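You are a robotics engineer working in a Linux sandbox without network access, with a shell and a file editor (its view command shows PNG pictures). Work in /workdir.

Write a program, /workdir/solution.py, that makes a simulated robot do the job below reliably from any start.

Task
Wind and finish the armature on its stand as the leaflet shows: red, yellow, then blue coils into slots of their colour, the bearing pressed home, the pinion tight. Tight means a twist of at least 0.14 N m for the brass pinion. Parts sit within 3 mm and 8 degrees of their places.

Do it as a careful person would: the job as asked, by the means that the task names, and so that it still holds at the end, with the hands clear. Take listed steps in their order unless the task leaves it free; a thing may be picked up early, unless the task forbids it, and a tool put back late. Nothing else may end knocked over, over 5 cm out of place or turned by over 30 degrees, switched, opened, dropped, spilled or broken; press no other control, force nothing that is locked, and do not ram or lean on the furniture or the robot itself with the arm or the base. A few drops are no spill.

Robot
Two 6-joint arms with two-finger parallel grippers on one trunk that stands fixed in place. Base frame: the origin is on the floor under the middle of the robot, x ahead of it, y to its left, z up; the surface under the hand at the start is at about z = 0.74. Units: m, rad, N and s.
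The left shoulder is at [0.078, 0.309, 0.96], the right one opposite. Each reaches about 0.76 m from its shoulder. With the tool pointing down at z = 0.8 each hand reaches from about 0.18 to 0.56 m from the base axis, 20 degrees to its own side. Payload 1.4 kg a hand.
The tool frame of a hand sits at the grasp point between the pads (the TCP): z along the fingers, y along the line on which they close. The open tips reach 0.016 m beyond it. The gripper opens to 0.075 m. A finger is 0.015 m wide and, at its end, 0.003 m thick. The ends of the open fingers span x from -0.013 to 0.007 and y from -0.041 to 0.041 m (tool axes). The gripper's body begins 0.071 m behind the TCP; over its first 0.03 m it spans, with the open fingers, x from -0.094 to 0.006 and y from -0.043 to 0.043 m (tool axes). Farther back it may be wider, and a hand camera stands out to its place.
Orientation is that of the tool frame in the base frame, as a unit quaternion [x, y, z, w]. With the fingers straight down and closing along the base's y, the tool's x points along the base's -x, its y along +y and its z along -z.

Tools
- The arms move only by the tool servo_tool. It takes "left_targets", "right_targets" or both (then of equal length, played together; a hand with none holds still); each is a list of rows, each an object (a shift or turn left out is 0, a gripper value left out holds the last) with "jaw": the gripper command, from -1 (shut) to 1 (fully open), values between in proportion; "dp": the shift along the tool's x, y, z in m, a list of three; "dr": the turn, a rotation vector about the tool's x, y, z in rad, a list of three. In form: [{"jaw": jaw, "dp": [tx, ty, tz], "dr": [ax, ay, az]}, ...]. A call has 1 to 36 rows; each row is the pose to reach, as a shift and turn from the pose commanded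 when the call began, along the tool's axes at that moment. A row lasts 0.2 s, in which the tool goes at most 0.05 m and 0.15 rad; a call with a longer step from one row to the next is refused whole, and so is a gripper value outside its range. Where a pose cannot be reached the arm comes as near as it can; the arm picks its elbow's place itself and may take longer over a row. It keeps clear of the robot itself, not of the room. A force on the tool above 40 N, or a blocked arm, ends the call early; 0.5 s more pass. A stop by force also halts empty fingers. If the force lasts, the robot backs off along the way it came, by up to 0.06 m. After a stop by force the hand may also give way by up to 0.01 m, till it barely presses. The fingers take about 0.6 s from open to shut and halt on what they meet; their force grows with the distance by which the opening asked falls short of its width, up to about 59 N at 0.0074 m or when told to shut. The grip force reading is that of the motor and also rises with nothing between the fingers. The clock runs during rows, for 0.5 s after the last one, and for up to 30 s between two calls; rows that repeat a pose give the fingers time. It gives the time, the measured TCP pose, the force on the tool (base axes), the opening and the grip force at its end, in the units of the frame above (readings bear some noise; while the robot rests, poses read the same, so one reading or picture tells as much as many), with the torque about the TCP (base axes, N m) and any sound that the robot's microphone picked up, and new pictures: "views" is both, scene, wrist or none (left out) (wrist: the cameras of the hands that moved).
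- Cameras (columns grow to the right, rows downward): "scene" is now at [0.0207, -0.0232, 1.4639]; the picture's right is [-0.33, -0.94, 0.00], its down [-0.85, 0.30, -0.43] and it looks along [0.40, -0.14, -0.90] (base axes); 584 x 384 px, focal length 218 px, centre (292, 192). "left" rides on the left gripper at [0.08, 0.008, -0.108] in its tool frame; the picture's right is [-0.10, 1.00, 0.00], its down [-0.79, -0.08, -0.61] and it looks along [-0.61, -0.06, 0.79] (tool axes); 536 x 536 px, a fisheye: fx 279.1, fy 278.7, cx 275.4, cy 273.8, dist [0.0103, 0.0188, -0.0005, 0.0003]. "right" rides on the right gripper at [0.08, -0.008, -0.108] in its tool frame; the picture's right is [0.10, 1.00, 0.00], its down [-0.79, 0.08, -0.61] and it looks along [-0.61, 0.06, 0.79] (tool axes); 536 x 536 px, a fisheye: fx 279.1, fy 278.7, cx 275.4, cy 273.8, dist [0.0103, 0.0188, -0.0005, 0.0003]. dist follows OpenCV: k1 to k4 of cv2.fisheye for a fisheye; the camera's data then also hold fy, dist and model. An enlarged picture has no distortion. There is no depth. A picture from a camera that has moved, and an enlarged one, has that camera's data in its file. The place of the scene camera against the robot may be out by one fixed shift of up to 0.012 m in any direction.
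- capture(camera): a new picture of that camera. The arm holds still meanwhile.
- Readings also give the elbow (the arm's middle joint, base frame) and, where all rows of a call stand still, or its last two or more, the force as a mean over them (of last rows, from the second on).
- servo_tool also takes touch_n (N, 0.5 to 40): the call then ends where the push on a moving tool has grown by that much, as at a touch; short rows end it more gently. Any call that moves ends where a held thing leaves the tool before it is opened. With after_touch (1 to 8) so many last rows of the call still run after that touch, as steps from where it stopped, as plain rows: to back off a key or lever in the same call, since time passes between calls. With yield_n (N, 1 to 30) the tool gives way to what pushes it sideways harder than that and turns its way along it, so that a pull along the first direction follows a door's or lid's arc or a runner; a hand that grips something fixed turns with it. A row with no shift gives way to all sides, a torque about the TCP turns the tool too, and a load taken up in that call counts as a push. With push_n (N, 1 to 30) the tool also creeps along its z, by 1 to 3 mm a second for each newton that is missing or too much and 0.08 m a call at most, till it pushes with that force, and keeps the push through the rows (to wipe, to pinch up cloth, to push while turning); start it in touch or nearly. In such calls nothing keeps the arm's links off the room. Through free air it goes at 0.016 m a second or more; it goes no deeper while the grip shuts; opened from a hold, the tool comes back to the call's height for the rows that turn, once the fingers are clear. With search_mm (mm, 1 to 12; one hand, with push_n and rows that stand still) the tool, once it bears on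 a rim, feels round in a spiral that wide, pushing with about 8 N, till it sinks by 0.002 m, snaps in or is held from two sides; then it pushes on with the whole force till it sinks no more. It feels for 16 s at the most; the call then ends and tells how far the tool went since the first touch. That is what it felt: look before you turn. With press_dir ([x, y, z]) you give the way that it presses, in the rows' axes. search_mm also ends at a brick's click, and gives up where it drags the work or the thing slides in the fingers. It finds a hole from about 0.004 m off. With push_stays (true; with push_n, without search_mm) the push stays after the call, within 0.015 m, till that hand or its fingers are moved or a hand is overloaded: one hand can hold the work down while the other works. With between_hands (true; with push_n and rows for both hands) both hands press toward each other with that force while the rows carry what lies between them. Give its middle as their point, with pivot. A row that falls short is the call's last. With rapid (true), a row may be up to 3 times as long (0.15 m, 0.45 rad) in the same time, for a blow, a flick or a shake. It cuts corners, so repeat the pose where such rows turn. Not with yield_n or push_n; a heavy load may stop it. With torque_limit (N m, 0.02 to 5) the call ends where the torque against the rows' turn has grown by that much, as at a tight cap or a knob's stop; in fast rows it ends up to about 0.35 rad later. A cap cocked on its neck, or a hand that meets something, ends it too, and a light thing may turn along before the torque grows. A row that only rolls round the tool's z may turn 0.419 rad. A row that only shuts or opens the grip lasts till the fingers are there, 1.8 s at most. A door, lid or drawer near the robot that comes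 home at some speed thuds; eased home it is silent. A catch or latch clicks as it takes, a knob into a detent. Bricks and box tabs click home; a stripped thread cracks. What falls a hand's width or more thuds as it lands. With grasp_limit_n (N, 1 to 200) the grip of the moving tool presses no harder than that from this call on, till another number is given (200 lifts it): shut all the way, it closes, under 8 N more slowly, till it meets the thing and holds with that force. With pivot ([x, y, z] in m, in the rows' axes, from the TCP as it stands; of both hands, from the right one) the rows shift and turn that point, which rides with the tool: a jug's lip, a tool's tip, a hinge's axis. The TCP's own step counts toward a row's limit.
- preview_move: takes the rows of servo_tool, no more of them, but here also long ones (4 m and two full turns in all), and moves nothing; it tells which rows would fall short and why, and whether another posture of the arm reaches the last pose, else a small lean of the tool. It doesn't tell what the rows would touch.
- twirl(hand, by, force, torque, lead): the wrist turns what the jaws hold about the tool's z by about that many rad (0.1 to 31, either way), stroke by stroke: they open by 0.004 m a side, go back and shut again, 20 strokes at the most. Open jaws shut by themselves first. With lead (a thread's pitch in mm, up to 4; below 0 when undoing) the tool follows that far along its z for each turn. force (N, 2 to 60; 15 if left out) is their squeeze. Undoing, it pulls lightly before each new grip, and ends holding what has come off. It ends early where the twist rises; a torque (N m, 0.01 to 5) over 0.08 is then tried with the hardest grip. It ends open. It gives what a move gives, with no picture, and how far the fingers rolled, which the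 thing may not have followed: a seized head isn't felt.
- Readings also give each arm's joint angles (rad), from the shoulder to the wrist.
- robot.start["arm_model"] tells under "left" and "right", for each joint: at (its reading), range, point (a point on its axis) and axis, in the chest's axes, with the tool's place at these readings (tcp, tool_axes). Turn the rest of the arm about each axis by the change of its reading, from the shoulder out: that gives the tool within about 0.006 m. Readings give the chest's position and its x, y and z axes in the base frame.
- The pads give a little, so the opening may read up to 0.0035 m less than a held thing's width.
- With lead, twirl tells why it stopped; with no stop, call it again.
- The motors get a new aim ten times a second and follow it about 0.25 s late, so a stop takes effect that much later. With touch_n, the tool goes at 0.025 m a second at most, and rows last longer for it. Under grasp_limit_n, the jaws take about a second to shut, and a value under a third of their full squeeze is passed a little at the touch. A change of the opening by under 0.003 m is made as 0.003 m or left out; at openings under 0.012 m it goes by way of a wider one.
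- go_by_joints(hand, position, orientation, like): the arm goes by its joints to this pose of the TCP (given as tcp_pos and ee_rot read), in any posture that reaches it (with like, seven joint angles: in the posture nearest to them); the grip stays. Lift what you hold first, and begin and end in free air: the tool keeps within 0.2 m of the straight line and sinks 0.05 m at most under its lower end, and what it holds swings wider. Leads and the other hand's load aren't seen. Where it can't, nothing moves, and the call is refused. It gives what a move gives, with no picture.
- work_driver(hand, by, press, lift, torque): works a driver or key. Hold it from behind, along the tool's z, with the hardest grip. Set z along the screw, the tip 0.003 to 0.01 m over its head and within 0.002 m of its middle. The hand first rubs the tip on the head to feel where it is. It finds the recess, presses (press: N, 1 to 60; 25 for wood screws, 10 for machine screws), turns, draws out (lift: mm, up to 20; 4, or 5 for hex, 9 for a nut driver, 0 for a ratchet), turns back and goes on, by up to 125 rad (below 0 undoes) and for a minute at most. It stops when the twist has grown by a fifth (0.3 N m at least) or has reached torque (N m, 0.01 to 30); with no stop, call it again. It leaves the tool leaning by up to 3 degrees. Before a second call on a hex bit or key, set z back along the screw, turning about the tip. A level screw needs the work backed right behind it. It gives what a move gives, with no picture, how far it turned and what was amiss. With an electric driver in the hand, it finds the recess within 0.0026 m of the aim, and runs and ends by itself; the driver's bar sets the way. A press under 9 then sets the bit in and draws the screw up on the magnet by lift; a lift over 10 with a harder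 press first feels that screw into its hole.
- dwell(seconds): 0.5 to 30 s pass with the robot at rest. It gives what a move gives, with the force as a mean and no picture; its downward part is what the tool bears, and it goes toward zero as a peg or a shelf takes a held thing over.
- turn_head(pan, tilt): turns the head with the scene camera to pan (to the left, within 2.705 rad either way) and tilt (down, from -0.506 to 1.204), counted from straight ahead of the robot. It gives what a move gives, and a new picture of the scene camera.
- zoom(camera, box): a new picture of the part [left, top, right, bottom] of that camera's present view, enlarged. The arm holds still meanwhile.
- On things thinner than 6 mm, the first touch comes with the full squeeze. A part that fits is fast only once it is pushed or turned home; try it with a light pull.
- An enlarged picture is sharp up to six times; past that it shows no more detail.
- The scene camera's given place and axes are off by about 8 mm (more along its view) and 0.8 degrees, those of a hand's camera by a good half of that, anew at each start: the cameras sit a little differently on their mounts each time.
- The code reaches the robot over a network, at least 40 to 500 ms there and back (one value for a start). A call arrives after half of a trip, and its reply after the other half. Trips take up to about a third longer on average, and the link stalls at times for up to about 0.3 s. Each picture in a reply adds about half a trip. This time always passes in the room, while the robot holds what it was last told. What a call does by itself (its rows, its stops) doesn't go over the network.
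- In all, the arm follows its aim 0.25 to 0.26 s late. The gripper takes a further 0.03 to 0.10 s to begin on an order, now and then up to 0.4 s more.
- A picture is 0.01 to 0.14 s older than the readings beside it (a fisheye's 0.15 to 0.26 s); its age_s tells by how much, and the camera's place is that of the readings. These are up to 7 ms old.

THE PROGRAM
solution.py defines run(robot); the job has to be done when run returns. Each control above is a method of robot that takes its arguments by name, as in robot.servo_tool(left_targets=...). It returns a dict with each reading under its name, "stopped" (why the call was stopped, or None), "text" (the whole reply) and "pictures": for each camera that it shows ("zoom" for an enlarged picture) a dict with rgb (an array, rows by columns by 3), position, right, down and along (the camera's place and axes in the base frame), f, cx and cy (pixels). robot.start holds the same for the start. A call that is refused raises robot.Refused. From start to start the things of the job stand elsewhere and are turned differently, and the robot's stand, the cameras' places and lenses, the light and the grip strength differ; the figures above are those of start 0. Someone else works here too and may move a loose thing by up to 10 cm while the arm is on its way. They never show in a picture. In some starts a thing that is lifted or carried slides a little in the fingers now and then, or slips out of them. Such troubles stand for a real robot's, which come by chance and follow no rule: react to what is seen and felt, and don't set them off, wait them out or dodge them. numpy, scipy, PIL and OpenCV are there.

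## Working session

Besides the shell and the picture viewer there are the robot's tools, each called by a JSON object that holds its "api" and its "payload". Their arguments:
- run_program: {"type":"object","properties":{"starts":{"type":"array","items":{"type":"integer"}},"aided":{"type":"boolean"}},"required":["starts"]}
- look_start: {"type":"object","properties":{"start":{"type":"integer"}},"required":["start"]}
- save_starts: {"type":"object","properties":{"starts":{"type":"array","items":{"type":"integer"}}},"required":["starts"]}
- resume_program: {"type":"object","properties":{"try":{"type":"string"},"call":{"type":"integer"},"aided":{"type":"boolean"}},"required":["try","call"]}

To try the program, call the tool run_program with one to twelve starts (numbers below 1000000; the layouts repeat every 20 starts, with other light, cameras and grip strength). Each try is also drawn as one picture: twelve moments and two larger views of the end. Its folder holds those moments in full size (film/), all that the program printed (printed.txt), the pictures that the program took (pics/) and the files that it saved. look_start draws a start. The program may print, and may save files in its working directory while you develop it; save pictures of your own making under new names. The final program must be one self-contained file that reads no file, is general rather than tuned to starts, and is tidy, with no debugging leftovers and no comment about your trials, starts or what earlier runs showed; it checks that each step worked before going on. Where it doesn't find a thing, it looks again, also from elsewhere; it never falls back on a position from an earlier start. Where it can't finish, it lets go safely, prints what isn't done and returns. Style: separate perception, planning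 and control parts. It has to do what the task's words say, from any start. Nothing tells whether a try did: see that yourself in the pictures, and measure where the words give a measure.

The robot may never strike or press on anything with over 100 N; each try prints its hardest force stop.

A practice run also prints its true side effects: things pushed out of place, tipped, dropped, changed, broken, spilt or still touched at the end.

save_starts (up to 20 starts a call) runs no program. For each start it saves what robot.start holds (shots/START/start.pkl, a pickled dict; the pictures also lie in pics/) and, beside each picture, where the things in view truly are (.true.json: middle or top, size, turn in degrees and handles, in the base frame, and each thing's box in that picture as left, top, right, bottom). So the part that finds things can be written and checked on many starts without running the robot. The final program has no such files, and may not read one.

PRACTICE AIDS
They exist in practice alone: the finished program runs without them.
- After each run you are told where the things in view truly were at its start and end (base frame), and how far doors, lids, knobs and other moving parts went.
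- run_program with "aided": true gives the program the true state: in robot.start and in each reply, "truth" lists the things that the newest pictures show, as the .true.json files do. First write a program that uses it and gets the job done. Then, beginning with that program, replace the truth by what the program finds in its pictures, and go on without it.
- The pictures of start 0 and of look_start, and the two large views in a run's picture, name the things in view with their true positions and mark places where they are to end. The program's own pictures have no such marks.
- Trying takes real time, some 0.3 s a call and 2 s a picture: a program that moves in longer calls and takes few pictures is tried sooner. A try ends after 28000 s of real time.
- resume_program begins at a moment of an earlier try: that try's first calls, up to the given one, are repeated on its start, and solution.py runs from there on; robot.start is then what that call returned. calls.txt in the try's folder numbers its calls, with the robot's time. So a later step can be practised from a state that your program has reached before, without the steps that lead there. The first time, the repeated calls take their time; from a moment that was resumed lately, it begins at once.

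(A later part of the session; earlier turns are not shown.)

```bash
cd /workdir; cat src/60_arm.py src/65_hand.py src/70_bench.py
```

```text
# ======================================================================================
# Control: one arm with soft, sticky joints
# ======================================================================================

class Unfinished(Exception):
    """A step that could not be done."""


class Mishap(Unfinished):
    """Something went amiss that a fresh look and a new try may put right."""


def eased(rows):
    """The parts of a way that are done after each row, where it takes so many rows at full pace."""
    count = max(1, int(np.ceil(1.5 * rows)))
    even = np.arange(1, count + 1) / count
    return even - 0.7 * np.sin(2 * np.pi * even) / (2 * np.pi)


class Arm:
    """Moves one arm by its joints, leading each by as much as its friction holds it back."""

    OPEN = 75 * MM
    STEP, TURN, ROWS, JERK = 0.045, 0.135, 36, 0.013
    SAG = np.array([-2, -3.2, -5.5, -0.7, -0.5, -0.5]) * 1e-3
    FRICTION = np.array([10.5, 33, 19.5, 27.5, 19, 17.5]) * 1e-3
    FRICTION_BY_REACH = np.array([0, 55, 0, 0, 0, 0]) * 1e-3
    PRELOAD = np.array([4, 0, 0, 0, 7, 7]) * 1e-3
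    STIFFNESS = np.array([80.0, 80, 80, 10, 10, 10])
    READING_ERRORS = np.array([15, 15, 15, 60, 60, 60, 12, 12, 8]) * 1e-3
    SIGHTING_ERRORS = spread(3, 0.4, 0.7)

    def __init__(self, robot, side):
        self.robot, self.side = robot, side
        self.as_read = self.kinematics = Kinematics(robot.start, side)
        self.errors, self.doubt = np.zeros(9), np.diag(self.READING_ERRORS ** 2)
        self.aim, self.weight = self.as_read.home.copy(), 0.0
        self.leads = {sign: self.SAG + sign * self.FRICTION for sign in (-1, 1)}
        self.note(robot.start)

    def note(self, reply):
        """Takes in the readings of a reply; the joint angles are refined by the finer pose reading."""
        read = lambda name: np.array(reply[f"{self.side}_{name}"], float)
        coarse = read("joint angles")[JOINTS]
        tool, jacobian = self.as_read.chain(coarse)
        miss = difference(pose(read("tcp_pos"), Rotation.from_quat(read("ee_rot")).as_matrix()), tool)
        weights = np.repeat([3.0, 0.5], 3)
        self.joints = coarse + np.linalg.lstsq(np.vstack([jacobian * weights[:, None], np.eye(6)]),
                                               np.r_[miss * weights, np.zeros(6)], rcond=None)[0]
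        self.tool = self.kinematics.forward(self.joints)
        self.force, self.width, self.reply = read("force"), float(read("width")), reply

    def calibrate(self, seen, known):
        """Learns the errors of the readings from a landmark; returns where it is seen with them removed."""
        in_hand = inverse(self.tool) @ seen
        slope = np.hstack([self.kinematics.chain(self.joints)[1], np.eye(6, 3)])
        gain = self.doubt @ slope.T @ np.linalg.inv(slope @ self.doubt @ slope.T + np.diag(self.SIGHTING_ERRORS ** 2))
        self.errors = self.errors + gain @ difference(known @ inverse(in_hand), self.tool)
        self.doubt = self.doubt - gain @ slope @ self.doubt
        self.kinematics = self.as_read.corrected(self.errors)
        self.tool = self.kinematics.forward(self.joints)
        return self.tool @ in_hand

    def send(self, aims, opening=None, **options):
        """Plays these joint aims, a row each; a step too long for one row is split."""
        aims = np.clip(aims, self.kinematics.low + 0.004, self.kinematics.high - 0.004)
        rows, last = [], self.aim
        for aim in aims:
            step = difference(self.as_read.forward(aim), self.as_read.forward(last))
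            count = int(max(norm(step[:3]) / self.STEP, norm(step[3:]) / self.TURN)) + 1
            rows += [last + (aim - last) * (k + 1) / count for k in range(count)]
            last = aim
        jaw = {} if opening is None else {"jaw": float(np.clip(2 * opening / self.OPEN - 1, -1, 1))}
        for first in range(0, len(rows), self.ROWS):
            part = rows[first:first + self.ROWS]
            back = inverse(self.as_read.forward(self.aim))
            steps = [back @ self.as_read.forward(aim) for aim in part]
            targets = [{"dp": step[:3, 3].tolist(), "dr": rotation_vector(step[:3, :3]).tolist(), **jaw} for step in steps]
            self.note(self.robot.servo_tool(**{f"{self.side}_targets": targets}, **options))
            self.aim = self.joints.copy() if "the measured one" in self.reply["text"] else part[-1]
            if self.reply["stopped"]:
                return False
        return True

    def aim_for(self, joints, ways=0):
        """The aim that draws each joint its way (1 or -1), or leaves it to friction with room to either side (0)."""
        rise = self.kinematics.chain(joints)[1][2]
        friction = (self.leads[1] - self.leads[-1]) / 2 + self.FRICTION_BY_REACH * (rise[3] - rise[1] - 0.44)
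        middle = joints + self.weight * rise / self.STIFFNESS + (self.leads[1] + self.leads[-1]) / 2
        return middle + np.where(ways, ways * friction, self.PRELOAD)

    def led(self, path):
        """The aims that draw the joints along this path, which begins where they are."""
        aims, ways = [], np.zeros(6)
        for before, after in zip(path, path[1:]):
            moving = (np.abs(after - before) > 2e-4) & (np.abs(path - path[0]).max(0) > 1.5e-3)
            ways = np.where(moving, np.sign(after - before), ways)
            if not aims:
                aims.append(0.15 * self.aim_for(before) + 0.85 * self.aim_for(before, ways))
            aims.append(self.aim_for(after, ways))
        return aims

    def follow(self, path, opening=None, learn=0.0):
        """Runs along a joint path and comes to rest at its end; learns this share of what the joints fall short."""
        path = np.array([self.joints, *path])
        aims = self.led(path)
        if not self.send(aims + [aims[-1], self.aim_for(path[-1])], opening):
            raise Mishap(self.reply["stopped"])
        way, miss = path[-1] - path[-2], np.clip(path[-1] - self.joints, -0.01, 0.01)
        for sign in (-1, 1):
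            self.leads[sign] += learn * miss * ((sign * way > 2e-4) & (sign * (path[-1] - path[0]) > 0.002))

    def joints_for(self, goal, joints=None):
        joints = self.kinematics.solve(goal, joints)
        if self.kinematics.margin(joints) < 0:
            raise Unfinished(f"the {self.side} arm cannot reach {goal[:3, 3].round(3)}")
        return joints

    def travel(self, route, opening=None, pace=0.035):
        """Goes through free air by way of these joint angles."""
        path, last = [], self.joints
        for joints in route:
            step = difference(self.kinematics.forward(joints), self.kinematics.forward(last))
            length = max(norm(step[:3]), norm(step[3:]) / 3, np.abs(joints - last).max() / 3)
            if length > 1e-3 or joints is route[-1]:
                path += list(last + eased(length / pace)[:, None] * (joints - last))
                last = joints
        self.follow(path, opening, 0.3)

    def line(self, goal, pace):
        step, joints, path = difference(goal, self.tool), self.joints, []
        swing = np.abs(self.joints_for(goal) - joints)[:4].max()
        for share in eased(max(norm(step[:3]), norm(step[3:]) / 3, swing / 3.5) / pace):
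            joints = self.joints_for(nudged(self.tool, share * step), joints)
            path.append(joints)
        return path

    def slide(self, goal, opening=None, pace=0.008, learn=0.5):
        """Goes to a pose along a straight line."""
        self.follow(self.line(goal, pace), opening, learn)

    def dipped(self, point, depth):
        """The joints once the shoulder alone has lowered this point of the tool; that way it cannot stray."""
        shoulder = self.kinematics.chain(self.joints)[1][:, 1]
        rise = shoulder[2] + np.cross(shoulder[3:], point - self.tool[:3, 3])[2]
        return self.joints - depth / rise * np.eye(6)[1]

    def dip(self, point, depth, learn=0.0):
        step = self.dipped(point, depth) - self.joints
        self.follow(self.joints + eased(abs(depth) / 0.004)[:, None] * step, learn=learn)

    def push(self, force):
        """Bears down on what the tool touches, through the shoulder; tells whether something snapped home."""
        aims = []
        for share in (0.15, 0.3, 0.45, 0.6, 0.75, 0.9, 1, 1, 1, 1, 0.75, 0.5, 0.25, 0):
            self.weight = -share * force
            aims.append(self.aim_for(self.joints, np.eye(6)[1]))
        self.send(aims)
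        snapped = "snap" in str(self.reply.get("heard"))
        self.send([self.aim_for(self.joints)] * 2)
        return snapped

    def settle(self, goal, slack):
        """Slides to a pose and makes sure of its height."""
        self.slide(goal)
        for _ in range(3):
            if abs(self.tool[2, 3] - goal[2, 3]) > slack:
                self.dip(self.tool[:3, 3], self.tool[2, 3] - goal[2, 3], 0.8)

    def trim(self, point, shift, tolerance, turn=0.0):
        """Shifts a point of the tool sideways, and turns it about the upright, by the wrist's joints alone.

        A joint at rest breaks loose with a jerk, so for a small step it goes past its goal and comes back.
        """
        carried, goal, start = apply(inverse(self.tool), point), point + shift, self.tool
        for _ in range(14):
            point, jacobian = apply(self.tool, carried), self.kinematics.chain(self.joints)[1][:, 3:]
            slope = np.vstack([(jacobian[:3] + np.cross(jacobian[3:].T, point - self.tool[:3, 3]).T)[:2], jacobian[5]])
            miss, step = np.r_[(goal - point)[:2], turn - difference(self.tool, start)[5]], np.zeros(6)
            count = 3 if abs(miss[2]) > 0.8 * DEG else 2
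            step[3:3 + count] = np.linalg.solve(slope[:count, :count], miss[:count])
            step[3:5] *= np.abs(step[3:5]) * np.linalg.norm(slope[:2, :2], axis=0) > 0.65 * tolerance
            if not step.any():
                return
            past = self.joints + step + np.sign(step) * (np.abs(step) < self.JERK) * self.JERK
            self.follow([past, past, self.joints + step], learn=0.2)

    def swung(self, point, turns):
        """The path that turns the hand about the upright through a point while shoulder and elbow stand still."""
        free, weights = [0, 3, 4, 5], np.array([1, 1, 0.2, 0.03, 0.03, 0.3])
        path, joints = [], self.joints.copy()
        for turn in turns:
            goal = upright(point, turn) @ pose(-point) @ self.tool
            for _ in range(3):
                tool, jacobian = self.kinematics.chain(joints)
                joints[free] += np.linalg.lstsq(jacobian[:, free] * weights[:, None], difference(goal, tool) * weights, rcond=None)[0]
            path.append(joints.copy())
        return path

    def swing(self, point, turn):
        self.follow(self.swung(point, turn * eased(abs(turn) / 0.125)))

    def twist(self, point, turn, torque):
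        """Turns what the fingers hold, step by step, till it resists with this torque; tells whether it did."""
        way, resisted = int(np.sign(turn * self.kinematics.chain(self.joints)[1][5, 5])), 0.0
        for aim in self.led(np.array([self.joints, *self.swung(point, np.arange(0, turn, np.sign(turn) * 0.05)[1:])])):
            if resisted < torque and self.send([aim]):
                resisted = way * (self.aim - self.joints - self.leads[way])[5] * self.STIFFNESS[5]
                log("    twist %.2f" % resisted, "%.1f" % (self.joints[5] / DEG), "w %.1f" % (self.width / MM))  #dev
        self.send([self.aim_for(self.joints)] * 2)
        return resisted >= torque

    def set_jaw(self, opening, rows=1, **options):
        self.send([self.aim] * rows, opening, **options)


# ======================================================================================
# Control: cameras, and an arm that sees what it does
# ======================================================================================

class Camera:
    def __init__(self, robot, name, picture):
        self.robot, self.name = robot, name
        self.lens, self.white = View(picture), bench_white(picture)

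    def look(self, point, radius):
        """An enlarged picture that shows this much round a point."""
        half = radius * self.lens.pixels_per_metre(point) * self.lens.size / self.lens.size.min()
        half = np.clip(half, self.lens.size / 12, 0.45 * self.lens.size)
        middle = np.clip(self.lens.project(point), half, self.lens.size - half)
        box = np.rint(np.r_[middle - half, middle + half]).astype(int).tolist()
        view = View(self.robot.zoom(camera=self.name, box=box)["pictures"]["zoom"], self.white)
        view.pose = self.lens.pose
        return view


def locate(view, shape, guess, leeway, reach):
    """Finds a shape within reach of where it is guessed to be."""
    start, _ = slide_onto(view, shape, guess, reach)
    return fit_shape([view], shape, guess, leeway, min(reach / 2, 3 * MM), start)


class Hand(Arm):
    """An arm with its camera, which keeps clear of the obstacles."""

    def __init__(self, robot, side, obstacles):
        super().__init__(robot, side)
        self.camera = Camera(robot, side, robot.start["pictures"][side])
        self.mount = inverse(self.tool) @ self.camera.lens.pose
        self.obstacles, self.parked = obstacles, False
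        self.grasp, self.load, self.source, self.gripped = None, np.zeros((0, 3)), None, 0.0

    def look(self, point, radius):
        self.camera.lens.pose = self.tool @ self.mount
        return self.camera.look(point, radius)

    def find_fingers(self):
        """Learns how the camera truly sits from where it sees the fingers."""
        view, shape = self.look(self.tool[:3, 3], 0.058), partial(fingers_shape, self.width)
        sight = unit(self.tool[:3, 3] - view.eye)
        starts = [slide_onto(view, shape, shifted(self.tool, depth * sight), 0.016)[0] for depth in (-0.008, 0, 0.008)]
        fit = max((fit_shape([view], shape, self.tool, spread(8, 0.6, 0.6), 4 * MM, start) for start in starts), key=lambda fit: fit.share)
        if fit.share > 0.6:
            self.mount = inverse(fit.pose) @ view.pose
        return fit.share > 0.6

    def go(self, goal, opening=None):
        """Goes to a pose over whatever stands in the way."""
        points, self.parked = hand_points(max(self.width, opening or 0)), False
        if self.grasp is not None:
            points = np.vstack([points, apply(inverse(self.grasp), self.load)])
        route = plan_route(self.kinematics, self.joints, self.joints_for(goal), points, self.obstacles)
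        if route is None:
            raise Unfinished(f"the {self.side} hand has no free way to {goal[:3, 3].round(3)}")
        self.travel(route, opening)

    def park(self):
        out = 1 if self.side == "left" else -1
        if not self.parked:
            self.go(pose((0.22, out * 0.5, 1.0), hand_axes(out * 45 * DEG, 10 * DEG)), self.OPEN)
        self.parked = True

    @property
    def held(self):
        """The pose of the thing in the fingers."""
        return self.tool @ inverse(self.grasp)

    def rise(self, height):
        self.slide(shifted(self.tool, height * Z), learn=0)

    def line_up(self, sight, point, tolerance, slack=3 * MM):
        """Looks and corrects till a point of the tool is where the goal that sight() gives would put it."""
        for _ in range(8):
            goal = sight()
            miss, turn = apply(goal, point()) - apply(self.tool, point()), difference(goal, self.tool)[3:]
            if abs(miss[2]) > slack or norm(miss[:2]) > 4 * MM or norm(turn) > 2.5 * DEG:
                self.slide(goal)
            elif norm(miss[:2]) > tolerance or abs(turn[2]) > 1.5 * DEG:
                self.trim(apply(self.tool, point()), miss, tolerance, turn[2])
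            else:
                return
        raise Mishap(f"the {self.side} hand does not come to rest where it should")

    def grip(self, name, width, force):
        """Shuts the fingers on a thing of this width."""
        self.set_jaw(width - 10 * MM, 3, grasp_limit_n=force)
        if not -4.5 * MM < self.width - width < 2.5 * MM:
            raise Mishap(f"the {name} is not between the fingers")
        self.gripped = self.width

    def lift(self, grasp, load, height, weight=0.0):
        """Takes up what the fingers have gripped; load is its outline, as points in its own frame."""
        self.grasp, self.load, self.weight, self.source = grasp, load, weight, self.tool
        self.rise(height)

    def release(self, opening):
        if self.weight:
            self.weight = 0.0
            self.send([self.aim_for(self.joints)] * 2)
        self.set_jaw(min(opening, self.OPEN), 3)
        self.grasp = self.source = None

    def withdraw(self):
        """Puts back where it came from what is still carried, lets go and parks."""
        if self.parked:
            return
        self.set_jaw(None)
        if self.source is not None and abs(self.width - self.gripped) < 3.5 * MM:
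            with suppress(Unfinished):
                self.go(shifted(self.source, 0.04 * Z))
                self.slide(self.source, learn=0)
        self.weight *= self.width > self.gripped - 3.5 * MM
        self.release(self.width + 14 * MM)
        with suppress(Unfinished):
            self.rise(0.03)
        self.park()


# ======================================================================================
# The job: where things are, and looking for them
# ======================================================================================

class Bench:
    """What is known of the things on the bench, from the head's camera."""

    TILES = [(0.47, -0.3), (0.47, -0.02), (0.47, 0.2), (0.33, -0.45), (0.6, -0.45), (0.3, -0.15), (0.6, -0.15), (0.35, 0.3)]

    def __init__(self, robot):
        self.robot, self.obstacles = robot, Obstacles()
        self.places, self.coils, self.leaflet, self.camera = {}, {}, None, None
        self.obstacles.post("unseen", ORIGIN, (1000, 175))

    def turn_head(self, pan=-0.2, tilt=0.8):
        self.camera = Camera(self.robot, "scene", self.robot.turn_head(pan=pan, tilt=tilt)["pictures"]["scene"])

    def note_leaflet(self):
        self.leaflet = find_leaflet(self.camera.look(np.array([0.55, -0.08, BENCH]), 0.36))
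        if self.leaflet is not None:
            left, right = self.leaflet
            frame = upright(right, np.arctan2(*(left - right)[1::-1]))
            self.obstacles.walls("leaflet", frame, *[((0, -20 - 0.25 * top), (norm(left - right) / MM, -20 - 0.25 * top), 30, top)
                                                     for top in (40, 90, 150, 210, 280)])

    def could_stand(self, thing, eye, point):
        taken = [name for name in ("stand", "rack", "holder") if name in self.obstacles.groups and name != thing.name]
        free = all(self.obstacles.clearance(point[None], set(self.obstacles.groups) - {name}) > 0 for name in taken)
        foot = np.r_[point[:2], BENCH]
        return 0.18 < point[0] < 0.78 and abs(point[1]) < 0.7 and free and before_leaflet(self.leaflet, eye, foot)

    def survey(self, things, look=None, tiles=TILES, radius=0.17):
        """Looks over the bench for these things, with the head unless told otherwise; returns those not found."""
        missing, look = list(things), look or self.camera.look
        for x, y in tiles:
            if not missing:
                break
            view = look(np.array([x, y, BENCH]), radius)
            for thing in list(missing):
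                for guess, score in thing.sightings(view, partial(self.could_stand, thing, view.eye))[:2]:
                    if score > 0.45 and self.confirm(thing, guess, look):
                        missing.remove(thing)
                        break
        return missing

    def confirm(self, thing, guess, look):
        view = look(guess[:3, 3], thing.radius * 1.6 + 0.01)
        start, score = thing.best_heading(view, guess, 4 * MM) if not thing.squared else slide_onto(view, thing.shape, guess, 0.012)
        fit = fit_shape([view], thing.shape, start, spread(8, 0.7, 4), 3 * MM)
        log("  found", thing.name, mm(on_bench(view, fit.pose, thing.origin)[:3, 3]), "%.2f %.2f" % (score, fit.share))  #dev
        if score < 0.5 and fit.share < 0.5:
            return False
        self.note(thing, upright(on_bench(view, fit.pose, thing.origin)[:3, 3], wrap(heading_of(fit.pose), np.pi)))
        return True

    def note(self, thing, frame):
        self.places[thing.name] = frame
        if thing is STAND:
            self.obstacles.walls("stand", frame, *[((x, -45), (x, 45), 18, 14) for x in (-33, 0, 33)], ((0, 0), (0, 0), 21, 43))
        elif thing is RACK:
            self.obstacles.walls("rack", frame, *[((x, -110), (x, 110), 19, RACK_TOP) for x in (-18, 18)])
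        elif thing is CORE:
            top = (frame[2, 3] - BENCH) / MM
            self.obstacles.post("core", frame[:3, 3], (30, top), (7, top + 29), (5.5, top + 67))
            if "stand" not in self.places or norm((frame - self.places["stand"])[:2, 3]) > 0.04:
                self.obstacles.post("holder", frame[:3, 3], (26, 28))
        else:
            self.obstacles.post(thing.name, frame[:3, 3], (thing.radius / MM, thing.height / MM))

    def note_coil(self, place, name, bow):
        self.coils[place] = name, bow
        y = RACK_PLACES[place] + 2 * bow
        self.obstacles.walls(place, self.places["rack"], ((-21, y), (21, y), 4.5, RACK_FLOOR + COIL_HEIGHTS[name]))

    def survey_coils(self):
        rack = self.places["rack"]
        for place in list(self.coils):
            self.forget(place)
        for place, coil in find_coils(self.camera.look(rack[:3, 3] + 0.03 * Z, 0.095), rack).items():
            self.note_coil(place, *coil)

    def forget(self, name):
        for record in (self.places, self.coils, self.obstacles.groups):
            record.pop(name, None)
```

```bash
cd /workdir; cat dev/dbg.py dev/full.py build.sh dev/sumlog.py dev/dv.py; ls runs/040_start11 runs/040_start11/film | head -50
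```

```text
# ---- development harness (not part of the final program)
import pickle,io,os,time,traceback
np.set_printoptions(precision=2,suppress=True,linewidth=200)
class Proxy:
    def __init__(s,robot,calls=0): s.robot=robot; s.calls=calls; s.start=robot.start; s.Refused=robot.Refused; s.truth={}
    def __getattr__(s,name):
        f=getattr(s.robot,name)
        def call(**k):
            s.calls+=1; r=f(**k)
            for t in (r.get('truth') or []): s.truth.setdefault(t['name'],[]); 
            if r.get('truth'): s.last_truth=r['truth']
            if 'zoom' in (r.get('pictures') or {}): s.rgb=r['pictures']['zoom']['rgb']
            with open('replies.txt','a') as fh: fh.write('[%d] %s %s\n%s\n'%(s.calls,name,{a:(len(b) if a.endswith('targets') else b) for a,b in k.items()},r['text']))
            if r.get('stopped'): print('   [%d] STOPPED %s'%(s.calls,r['stopped']))
            if r.get('heard'): print('   [%d] heard %s'%(s.calls,r['heard']))
            return r
        return call
PX=None
class _P(pickle.Pickler):
    def persistent_id(s,o):
        if isinstance(o,Proxy): return 'PX'
        if isinstance(o,Thing) or (callable(o) and getattr(o,'__name__',None) in globals() and globals()[o.__name__] is o and getattr(o,'__module__',None)==__name__):
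            return next((k for k,v in globals().items() if v is o),None)
class _U(pickle.Unpickler):
    def persistent_load(s,k): return globals()[k]
def checkpoint(name,job):
    with open('ck_%s.pkl'%name,'wb') as f: _P(f).dump((PX.calls,job))
    print('== checkpoint',name,'call',PX.calls)
def restore(robot,path):
    global PX
    PX=Proxy(robot); PX.calls,job=_U(open(path,'rb')).load(); return job
def begin(robot):
    global PX
    PX=Proxy(robot); return PX
def mm(v): return np.round(np.asarray(v)*1e3,1)
def show(d): return '%s %s'%(mm(d[:3]),np.round(np.degrees(d[3:]),1))
def log(*a): print('[%d]'%PX.calls,*a)
def _overlay(view,shape,frame):
    im=np.clip(view.rgb*(150/max(60,np.median(view.rgb))),0,255).astype(np.uint8)
    p=Probes(view,shape,frame); p.scan(5); m=p.misses(frame) if len(p.points) else []
    for uv,x in zip(p.pixels,m):
        cv2.circle(im,tuple(np.rint(uv*8).astype(int)),9,(0,255,0) if abs(x)<1.2 else (255,160,0) if abs(x)<6 else (255,0,255),-1,cv2.LINE_AA,3)
    return im
_locate=locate
def locate(view,shape,guess,leeway,reach):
    fit=_locate(view,shape,guess,leeway,reach); name=getattr(shape,'func',shape).__name__[:-6]
    os.makedirs('fits',exist_ok=True)
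    cv2.imwrite('fits/%03d_%s.jpg'%(PX.calls,name),_overlay(view,shape,fit.pose)[...,::-1],[1,92])
    with open('fits/%03d_%s.pkl'%(PX.calls,name),'wb') as f: _P(f).dump((view.pose,PX.calls,shape,guess,leeway,reach,fit.pose))
    with open('fits/log.txt','a') as f: f.write('[%d] %s share %.2f off %s doubt %s\n'%(PX.calls,name,fit.share,show(difference(fit.pose,guess)),show(fit.doubt)))
    return fit
class J: pass
def rep(a,goal,tag):
    log(tag,show(difference(goal,a.tool)),'dq',mm(a.aim-a.joints),'F',a.force,'w %.1f'%(a.width*1e3))
_follow=Arm.follow
def _f(s,path,opening=None,learn=0.0):
    q0=s.joints.copy(); leads={k:v.copy() for k,v in s.leads.items()}; path=list(path)
    try: _follow(s,path,opening,learn)
    finally:
        with open('moves.pkl','ab') as f: pickle.dump((PX.calls,s.side,q0,np.array(path),s.joints.copy(),leads,s.weight,learn,s.aim.copy()),f)
Arm.follow=_f
def keep(name,v): pickle.dump((v.rgb.astype(np.float16),v.pose,v.focal,v.centre),open('%s.pkl'%name,'wb'))
_look=Camera.look
def _l(s,point,radius):
    v=_look(s,point,radius); os.makedirs('views',exist_ok=True)
    pickle.dump((s.white,v.pose,v.focal,v.centre,cv2.imencode('.png',PX.rgb)[1]),open('views/%03d.pkl'%PX.calls,'wb')); return v
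Camera.look=_l
import sys,builtins
def log(*a):
    with open('log.txt','a') as f: builtins.print('[%d]'%PX.calls,*a,file=f)
    if VERBOSE: builtins.print('[%d]'%PX.calls,*a)
VERBOSE=False
def print(*a,**k):
    if k: return builtins.print(*a,**k)
    log(*a)
    if not VERBOSE and not str(a[0]).startswith('=='): builtins.print('[%d]'%PX.calls,*a)
_run=run
_persist=Job.persist
def _p(s,step):
    r=_persist(s,step); n=getattr(step,'args',None); n=(n[0] if isinstance(n[0],str) else n[0].name) if n else step.__name__
    checkpoint(n,s); return r
Job.persist=_p
def run(robot):
    try: _run(begin(robot))
    except Exception: print(traceback.format_exc()[-1200:])
#!/bin/sh
# usage: build.sh [extra.py]   (with an extra file the dev harness and the "#dev" lines are included)
cd /workdir
if [ -n "$1" ]; then cat src/*.py dev/dbg.py "$@" > solution.py; else cat src/*.py | grep -v '#dev$' > solution.py; fi
python3 -m py_compile solution.py
# usage: sumlog.py RUN : one summary per start
import sys,glob,re
for d in sorted(glob.glob('/workdir/runs/%s_start*'%sys.argv[1]),key=lambda d:int(d.split('start')[1])):
    try: L=open(d+'/log.txt').read().splitlines()
    except Exception as e: print(d,e); continue
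    ck=[l.split()[3] for l in L if '== checkpoint' in l]
    tw=[l.split()[2] for l in L if 'twist' in l]
    sh=[float(m[1]) for l in L if (m:=re.search(r'in hand ([\d.]+)',l))]
    cs=[m[1] for l in L if (m:=re.search(r'coil seated ([\d.]+)',l))]
    on=[m[1] for l in L if (m:=re.search(r'on shaft ([\d.]+)',l))]
    print(d.split('/')[-1],'last',ck[-1:] ,'twist',tw[-1:],len(tw),'minhand',min(sh or [0]),'coil',min(cs or ['-']),'shaft',min(on or ['-']),'dips',sum('dipped' in l for l in L),'aims',sum('on core' in l for l in L),'pushes',sum('pushed' in l for l in L))
    for l in L:
        m=re.search(r'in hand [\d.]+ \[(.*?)\] \[(.*?)\]',l)
        if m and (max(abs(float(x)) for x in m[1].split())>2.0 or max(abs(float(x)) for x in m[2].split()[:2])>4) or re.search('FINGERS|STOPPED|trying|stopped|Trace|heard (?!snap)',l): print('     ',l[:170])
# dev helpers: loads src modules into one namespace
import glob,pickle,json,os,sys
for _f in sorted(glob.glob('/workdir/src/*.py')): exec(compile(open(_f).read(),_f,'exec'))
np.set_printoptions(precision=3,suppress=True,linewidth=200)
def loadpic(path):
    if path.endswith('.pkl'): return pickle.load(open(path,'rb'))
    d=json.load(open(path[:-4]+'.json')); d={k:(np.array(v) if isinstance(v,list) else v) for k,v in d.items()}
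    d['rgb']=cv2.imread(path)[...,::-1].copy(); return d
def overlay(view,items,scale=2,gain=1.3,crop=None):
    im=np.clip(view.rgb*gain,0,255).astype(np.uint8)
    im=cv2.resize(im,None,fx=scale,fy=scale,interpolation=cv2.INTER_CUBIC)
    allp=[]
    for shape,frame in items:
        p=Probes(view,shape,frame); p.scan(5); m=p.misses(frame) if len(p.points) else []
        for uv,mm in zip(p.pixels,m):
            c=(0,255,0) if abs(mm)<1.2 else (255,160,0) if abs(mm)<6 else (255,0,255)
            cv2.circle(im,tuple(np.rint(((uv+0.5)*scale-0.5)*8).astype(int)),int(8*1.2),c,-1,cv2.LINE_AA,3)
        allp.append(p.pixels)
    if crop and sum(map(len,allp)):
        a=np.vstack(allp)*scale; lo=np.maximum(a.min(0)-crop,0).astype(int); hi=(a.max(0)+crop).astype(int)
        im=im[lo[1]:hi[1],lo[0]:hi[0]]
    return im
def sheet(ims,out='/workdir/view/a.png',cols=3,size=None,labels=None):
    if size: ims=[cv2.resize(i,None,fx=size/max(i.shape[:2]),fy=size/max(i.shape[:2]),interpolation=cv2.INTER_AREA) for i in ims]
    h=max(i.shape[0] for i in ims); w=max(i.shape[1] for i in ims); rows=(len(ims)+cols-1)//cols
    M=np.zeros((h*rows,w*cols,3),np.uint8)
    for k,i in enumerate(ims):
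        M[k//cols*h:k//cols*h+i.shape[0],k%cols*w:k%cols*w+i.shape[1]]=i
        if labels: cv2.putText(M,str(labels[k]),(k%cols*w+3,k//cols*h+14),0,0.45,(255,255,0),1,cv2.LINE_AA)
    cv2.imwrite(out,M[...,::-1])
def loadview(path):
    rgb,p,f,c=pickle.load(open(path,'rb')); v=View.__new__(View); v.rgb=rgb.astype(np.float32); v.pose=p; v.focal=f; v.centre=c; v.dist=None; v.size=np.array(v.rgb.shape[1::-1]); return v
class _U(pickle.Unpickler):
    def persistent_load(s,k): return globals().get(k)
    def find_class(s,m,n):
        return globals()[n] if n in globals() and not m.startswith(('numpy','functools')) else super().find_class(m,n)
def loadck(path): return _U(open(path,'rb')).load()
def rundir(run): return glob.glob('/workdir/runs/%s*'%run)[0]
def getview(run,call):
    w,p,f,c,png=pickle.load(open(rundir(run)+'/views/%03d.pkl'%call,'rb'))
    v=View(dict(rgb=cv2.imdecode(png,1),position=p[:3,3],right=p[:3,0],down=p[:3,1],along=p[:3,2],f=f[0],fy=f[1],cx=c[0]+0.5,cy=c[1]+0.5),w); return v
def getfit(run,call,name): return loadck(rundir(run)+'/fits/%03d_%s.pkl'%(call,name))[2:]
def show(d): return '%s %s'%(np.round(d[:3]*1e3,2),np.round(np.degrees(d[3:]),2))
runs/040_start11:
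calls.txt
ck_mount_core.pkl
ck_prepare.pkl
ck_red.pkl
film
film.png
fits
log.txt
moves.pkl
pics
printed.txt
replies.txt
solution.py
views

runs/040_start11/film:
00_0s.png
01_16s.png
02_40s.png
03_61s.png
04_80s.png
05_99s.png
06_118s.png
07_143s.png
08_173s.png
09_216s.png
10_258s.png
11_290s.png
```

```bash
cd /workdir; python3 dev/sumlog.py 040 | cut -c1-260 | head -150
```

```text
040_start3 last ['pinion'] twist ['0.37'] 10 minhand 0.49 coil 0.52 shaft 0.48 dips 7 aims 17 pushes 1
      [55]   in hand 0.93 [ 2.8 -0.1  1.3] [-0.  -0.   0.5]
      [100]   in hand 0.86 [-2.4 -1.3 -2.4] [-1.2  3.  -0.1]
040_start4 last ['bearing'] twist [] 0 minhand 0.51 coil 0.52 shaft 0.48 dips 6 aims 13 pushes 1
      [99]   in hand 0.89 [-0.5  0.1 -3.5] [-0.6  1.   0.7]
      [139]   in hand 0.85 [-0.4 -0.4 -3.1] [0.  0.2 0.5]
      [365]    [365] STOPPED stopped in row 9 (right hand): the held thing left the tool; the commanded pose is now the measured one
      [365] trying again: stopped in row 9 (right hand): the held thing left the tool; the commanded pose is now the measured one
      [373] trying again: the pinion is not seen where it should be
      [381] trying again: the pinion is not seen where it should be
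      [389] trying again: the pinion is not seen where it should be
      [397] trying again: the pinion is not seen where it should be
      [405] trying again: the pinion is not seen where it should be
      [411] stopped, since it went amiss too often; not done: the pinion
040_start5 last ['pinion'] twist ['0.47'] 9 minhand 0.49 coil 0.49 shaft 0.58 dips 7 aims 12 pushes 1
      [156]   in hand 0.83 [-0.7 -0.5 -2.9] [-0.5  0.8  0.3]
040_start6 last ['pinion'] twist ['0.45'] 11 minhand 0.53 coil 0.51 shaft 0.45 dips 7 aims 11 pushes 1
      [55]   in hand 0.95 [-1.6  0.1 -3.6] [0.1 0.8 0.6]
      [144]   in hand 0.89 [-0.4 -0.5 -2.7] [-0.4  0.3  0.5]
040_start7 last ['pinion'] twist ['0.36'] 8 minhand 0.55 coil 0.49 shaft 0.56 dips 7 aims 19 pushes 1
      [56]   in hand 0.92 [-1.6  0.4 -4. ] [ 0.6 -0.6 -0. ]
      [151]   in hand 0.86 [-0.5 -0.4 -3.2] [0.3 0.1 0.2]
      [392] trying again: the pinion is not seen where it should be
040_start8 last ['pinion'] twist ['0.36'] 10 minhand 0.49 coil 0.50 shaft 0.37 dips 9 aims 18 pushes 1
      [101]   in hand 0.89 [0.9 1.7 3.7] [-0.6  0.3 -0.2]
      [141]   in hand 0.86 [ 0.2  1.1 -3.1] [-0.   0.5  0.4]
040_start9 last ['pinion'] twist ['0.59'] 9 minhand 0.45 coil 0.48 shaft 0.56 dips 7 aims 16 pushes 1
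      [38]   in hand 0.94 [-1.8 -0.4 -2.3] [0.3 0.1 0.1]
      [55]   in hand 0.92 [-3.7  0.1 -1.5] [0.3 0.8 0.6]
      [201]   in hand 0.91 [ 1.   0.8 -2.6] [ 1.5 -0.8 -0.3]
040_start10 last ['pinion'] twist ['0.53'] 9 minhand 0.53 coil 0.55 shaft 0.47 dips 7 aims 15 pushes 1
      [56]   in hand 0.91 [ 1.4 -0.1  3. ] [-0.1  1.8  0.3]
      [98]   in hand 0.88 [-0.1 -0.2 -2.2] [-2.1  1.2  0.6]
040_start11 last ['red'] twist [] 0 minhand 0.69 coil 0.05 shaft - dips 0 aims 0 pushes 0
      [55]   in hand 0.97 [-3.4  0.3 -4.9] [0.5 1.4 0.2]
      [106]    [106] STOPPED stopped in row 21 (right hand): the held thing left the tool; the commanded pose is now the measured one
      [106]    [106] heard thud
      [106] trying again: stopped in row 21 (right hand): the held thing left the tool; the commanded pose is now the measured one
      [124] stopped, since a yellow coil is missing; not done: the yellow coils, the blue coils, the band, the collar, the fan, the bearing, the pinion
040_start12 last ['red'] twist [] 0 minhand 0.72 coil 0.57 shaft - dips 0 aims 0 pushes 0
      [89] stopped, since no hand can bring a yellow coil to its slots; not done: the yellow coils, the blue coils, the band, the collar, the fan, the bearing, the pinion
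040_start13 last ['pinion'] twist ['0.48'] 6 minhand 0.49 coil 0.47 shaft 0.49 dips 7 aims 20 pushes 1
      [106]   in hand 0.56 [-2.9 -1.1 -3.6] [-0.9  3.6 -2.2]
      [108]   in hand 0.86 [ 0.3  0.3 -2.7] [ 0.6 -0.3  2.2]
      [161]   in hand 0.89 [1.  0.9 2.3] [ 0.1 -0.6 -0.3]
040_start14 last ['pinion'] twist ['0.45'] 8 minhand 0.4 coil 0.38 shaft 0.38 dips 8 aims 18 pushes 1
      [111]   in hand 0.82 [-0.1  0.4  4.4] [-1.7  1.2  2. ]
      [153]   in hand 0.82 [-0.5 -0.2 -2.2] [0.3 0.2 0.4]
      [210]   in hand 0.92 [ 0.2  2.7 -0.9] [ 2.2 -0.4 -0.2]
      [246] trying again: the band is not seen where it should be
```

View /workdir/runs/040_start11/film.png

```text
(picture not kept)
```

```bash
cd /workdir; tail -30 runs/040_start11/log.txt | cut -c1-200; grep -n -A22 '^\[106\]' runs/040_start11/replies.txt | cut -c1-250; tail -32 runs/040_start11/calls.txt | cut -c1-160
```

```text
[69] --- red 1 None 0 left 36 -4.7
[76]   at coil [ 0.3 -0.5 -1.1] [-0.  -0.   0.1] dq [ 3.3  0.1 -3.8 -3.4  5.4 10. ] F [-0.2  0.6 -0.5] w 64.0
[81]   in hand 0.88 [ 0.3 -0.  -0.7] [0.1 0.1 0.2]
[81]   coil in mouth [ 7.5  5.6 11.5] [ 2.  -1.9 -0.5]
[83]   in hand 0.96 [-0.2 -0.   0. ] [-0.   0.2 -0. ]
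[83]   coil in mouth [-1.4 -0.7 21.5] [ 0.5  0.1 -0.1]
[85]   in hand 0.89 [-0.1  0.   0. ] [-0.  -0.1  0.1]
[85]   coil in mouth [0.5 2.  2.7] [ 0.2 -0.4 -0.1]
[87]   in hand 0.87 [ 0.1  0.  -0. ] [0.  0.  0.1]
[87]   coil in mouth [0.1 1.2 3.2] [ 0.5 -0.   0.1]
[90]   in hand 0.86 [0.1 0.  0. ] [ 0.  -0.1 -0.1]
[90]   coil in mouth [-0.6 -0.6  3.4] [-0.1  0.   0.5]
[92]   in hand 0.81 [ 0.3  0.  -0. ] [-0.  -0.5  0.1]
[92]   coil in mouth [ -0.6   0.3 -17. ] [-0.4  0.2 -0.1]
[94]   coil seated 0.64 [-0.2  0.3 -0.1] [-1.3 -0.3  0.3]
[95] == checkpoint red call 95
[95] --- yellow 2 None 0 right 40 -9.1
[103]   at coil [1.2 2.1 5. ] [ 0.5 -0.6  0.1] dq [  3.2 -13.   -1.2  -5.    4.9   4.2] F [ 5.8  3.8 -0.2] w 63.0
[106]    [106] STOPPED stopped in row 21 (right hand): the held thing left the tool; the commanded pose is now the measured one
[106]    [106] heard thud
[106] trying again: stopped in row 21 (right hand): the held thing left the tool; the commanded pose is now the measured one
[112]   found band [ 590.6 -358.6  740. ] 0.71 0.91
[113]   found collar [ 462.  -240.7  740. ] 0.96 0.96
[114]   found fan [ 393.7 -335.9  740. ] 0.96 1.00
[115]   found bearing [ 381.3 -421.1  740. ] 0.86 0.68
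[116]   found pinion [ 565.9 -460.8  740. ] 0.85 0.89
[120]   found rack [503.6 144.3 740. ] 0.78 0.86
[123]   coil seated 0.12 [ 1.5 -0.4  4.3] [0.8 5.4 0.2]
[124]   coil seated 0.05 [ 1.4 -1.  -4.6] [2.9 3.8 1.6]
[124] stopped, since a yellow coil is missing; not done: the yellow coils, the blue coils, the band, the collar, the fan, the bearing, the pinion
1404:[106] servo_tool {'right_targets': 27}
1405-clock: 245.1
1406-left_tcp_pos: [0.2109, 0.505, 1.0051]
1407-left_ee_rot: [-0.403, 0.908, 0.042, 0.108]
1408-left_force: [0.2, 0.8, -0.3]
1409-left_torque: [-0.01, -0.02, 0.01]
1410-left_width: 0.075
1411-left_finger_force: 0.1
1412-left_joint angles: [-0.942, -0.108, 0.0, 1.813, 1.206, 1.534, -0.105]
1413-left_elbow: [0.0549, 0.2929, 1.222]
1414-right_tcp_pos: [0.4625, -0.0835, 0.9416]
1415-right_ee_rot: [-0.48, 0.797, 0.195, 0.311]
1416-right_force: [1.9, 0.1, -0.1]
1417-right_torque: [-0.01, -0.02, 0.03]
1418-right_width: 0.0418
1419-right_finger_force: 0.1
1420-right_joint angles: [0.374, 0.328, 0.0, 1.707, 0.497, 1.1, -0.56]
1421-right_elbow: [0.1581, -0.2618, 1.2099]
1422-right joints allow a turn about the tool's z of: [2.618, -1.396]
1423-chest position: [-0.0001, 0.0001, 0.9601]
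1424-chest axes: [[1.0, 0.0, 0.0], [0.0, 1.0, 0.0], [0.0, 0.0, 1.0]]
1425-head pan, tilt: [-0.202, 0.799]
1426-heard: thud
97 218.0 s servo_tool
98 226.3 s servo_tool
99 228.2 s servo_tool
100 228.6 s zoom
101 231.3 s servo_tool
102 231.7 s zoom
103 234.3 s servo_tool
104 236.6 s servo_tool
105 239.3 s servo_tool
106 245.1 s servo_tool
107 246.2 s servo_tool
108 247.9 s servo_tool
109 250.8 s servo_tool
110 258.0 s servo_tool
111 258.4 s zoom
112 259.0 s zoom
113 259.6 s zoom
114 260.2 s zoom
115 260.9 s zoom
116 261.5 s zoom
117 262.2 s zoom
118 262.8 s zoom
119 263.4 s zoom
120 264.0 s zoom
121 264.7 s zoom
122 271.8 s servo_tool
123 272.2 s zoom
124 272.9 s zoom
125 279.2 s servo_tool
126 280.7 s servo_tool
127 283.6 s servo_tool
128 289.8 s servo_tool
```

```bash
cd /workdir; for n in 103 104 105; do grep -A24 "^\[$n\]" runs/040_start11/replies.txt | grep -E '^\[|right_(tcp|force|width|finger)|heard|stopped' | tr '\n' ' '; echo; done; echo; for n in 361 362 363 364 365; do grep -A24 "^\[$n\]" runs/040_start4/replies.txt | grep -E '^\[|right_(tcp|force|width|finger)|heard|stopped' | tr '\n' ' '; echo; done; sed -n '/checkpoint bearing/,$p' runs/040_start4/log.txt | cut -c1-200 | head -30; cat dev/fits.py; cat runs/040_start4/printed.txt | tail -5
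```

```text
[103] servo_tool {'right_targets': 7} right_tcp_pos: [0.4922, 0.1128, 0.7987] right_force: [5.8, 3.8, -0.2] right_width: 0.063 right_finger_force: 0.0 [104] servo_tool {'right_targets': 3, 'grasp_limit_n': 20} 
[104] servo_tool {'right_targets': 3, 'grasp_limit_n': 20} right_tcp_pos: [0.4922, 0.1124, 0.7987] right_force: [-4.2, -2.2, 0.0] right_width: 0.0506 right_finger_force: 16.0 [105] servo_tool {'right_targets': 9} 
[105] servo_tool {'right_targets': 9} right_tcp_pos: [0.4879, 0.1095, 0.8158] right_force: [10.9, 6.9, 0.1] right_width: 0.0507 right_finger_force: 16.8 [106] servo_tool {'right_targets': 27} 

[361] servo_tool {'right_targets': 8} right_tcp_pos: [0.4016, -0.4948, 0.7819] right_force: [0.9, 0.1, -0.8] right_width: 0.0438 right_finger_force: 0.1 [362] zoom {'camera': 'right', 'box': [238, 180, 327, 269]} [363] servo_tool {'right_targets': 6} 
[362] zoom {'camera': 'right', 'box': [238, 180, 327, 269]} [363] servo_tool {'right_targets': 6} right_tcp_pos: [0.4008, -0.494, 0.7687] right_force: [-0.3, -0.5, -0.9] right_width: 0.0438 right_finger_force: 0.0 [364] servo_tool {'right_targets': 3, 'grasp_limit_n': 35} 
[363] servo_tool {'right_targets': 6} right_tcp_pos: [0.4008, -0.494, 0.7687] right_force: [-0.3, -0.5, -0.9] right_width: 0.0438 right_finger_force: 0.0 [364] servo_tool {'right_targets': 3, 'grasp_limit_n': 35} 
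[364] servo_tool {'right_targets': 3, 'grasp_limit_n': 35} right_tcp_pos: [0.401, -0.4939, 0.7688] right_force: [-0.1, -0.4, -0.1] right_width: 0.0243 right_finger_force: 33.7 [365] servo_tool {'right_targets': 9} 
[365] servo_tool {'right_targets': 9} right_tcp_pos: [0.4019, -0.4942, 0.7994] right_force: [-0.4, -0.3, -1.4] right_width: 0.0153 right_finger_force: 0.0 stopped in row 9 (right hand): the held thing left the tool; the commanded pose is now the measured one [366] servo_tool {'right_targets': 1} 
[358] == checkpoint bearing call 358
[358] --- pinion right 20 -29 27
[360]   ring at [ 396.6 -491.4  738.3] 0.7
[362]   ring at [ 396.1 -491.7  738.3] 0.7
[363]   at ring [-0.5 -0.5 -0.6] [ 0.  0. -0.] dq [-0.1 -2.2 -5.3 -2.9  5.7  6.8] F [-0.3 -0.5 -0.9] w 43.8
[365]    [365] STOPPED stopped in row 9 (right hand): the held thing left the tool; the commanded pose is now the measured one
[365] trying again: stopped in row 9 (right hand): the held thing left the tool; the commanded pose is now the measured one
[371]   found pinion [ 386.3 -504.   740. ] 0.55 0.30
[371] --- pinion right 20 -32 27
[373] trying again: the pinion is not seen where it should be
[379]   found pinion [ 388.3 -497.5  740. ] 0.53 0.31
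[379] --- pinion right 20 -31 27
[381] trying again: the pinion is not seen where it should be
[387]   found pinion [ 383.2 -499.1  740. ] 0.54 0.33
[387] --- pinion right 20 -32 27
[389] trying again: the pinion is not seen where it should be
[395]   found pinion [ 389.5 -498.6  740. ] 0.56 0.37
[395] --- pinion right 20 -31 27
[397] trying again: the pinion is not seen where it should be
[403]   found pinion [ 389.6 -498.7  740. ] 0.55 0.38
[403] --- pinion right 20 -31 27
[405] trying again: the pinion is not seen where it should be
[411]   found pinion [ 387.1 -495.6  740. ] 0.54 0.32
[411] stopped, since it went amiss too often; not done: the pinion
# usage: fits.py run [first last] [cols] [size] -> view/a.png
import sys,glob,cv2,numpy as np,os
run=glob.glob('/workdir/runs/%s*'%sys.argv[1])[0]
fs=sorted(glob.glob(run+'/fits/*.jpg'))
if len(sys.argv)>2:
    sel=sys.argv[2]
    if '-' in sel: a,b=map(int,sel.split('-')); fs=[f for f in fs if a<=int(os.path.basename(f)[:3])<=b]
    else: s=set(map(int,sel.split(','))); fs=[f for f in fs if int(os.path.basename(f)[:3]) in s]
cols=int(sys.argv[3]) if len(sys.argv)>3 else 3; size=int(sys.argv[4]) if len(sys.argv)>4 else 480
ims=[]
for f in fs:
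    i=cv2.imread(f); i=cv2.resize(i,None,fx=size/max(i.shape[:2]),fy=size/max(i.shape[:2]),interpolation=cv2.INTER_AREA)
    cv2.putText(i,os.path.basename(f)[:-4],(3,14),0,0.45,(0,255,255),1,cv2.LINE_AA); ims.append(i)
h=max(i.shape[0] for i in ims); w=max(i.shape[1] for i in ims); cols=min(cols,len(ims)); rows=(len(ims)+cols-1)//cols
M=np.zeros((h*rows,w*cols,3),np.uint8)
for k,i in enumerate(ims): M[k//cols*h:k//cols*h+i.shape[0],k%cols*w:k%cols*w+i.shape[1]]=i
cv2.imwrite('/workdir/view/a.png',M); print(len(ims),M.shape)
[381] trying again: the pinion is not seen where it should be
[389] trying again: the pinion is not seen where it should be
[397] trying again: the pinion is not seen where it should be
[405] trying again: the pinion is not seen where it should be
[411] stopped, since it went amiss too often; not done: the pinion
```

View /workdir/runs/040_start4/film.png

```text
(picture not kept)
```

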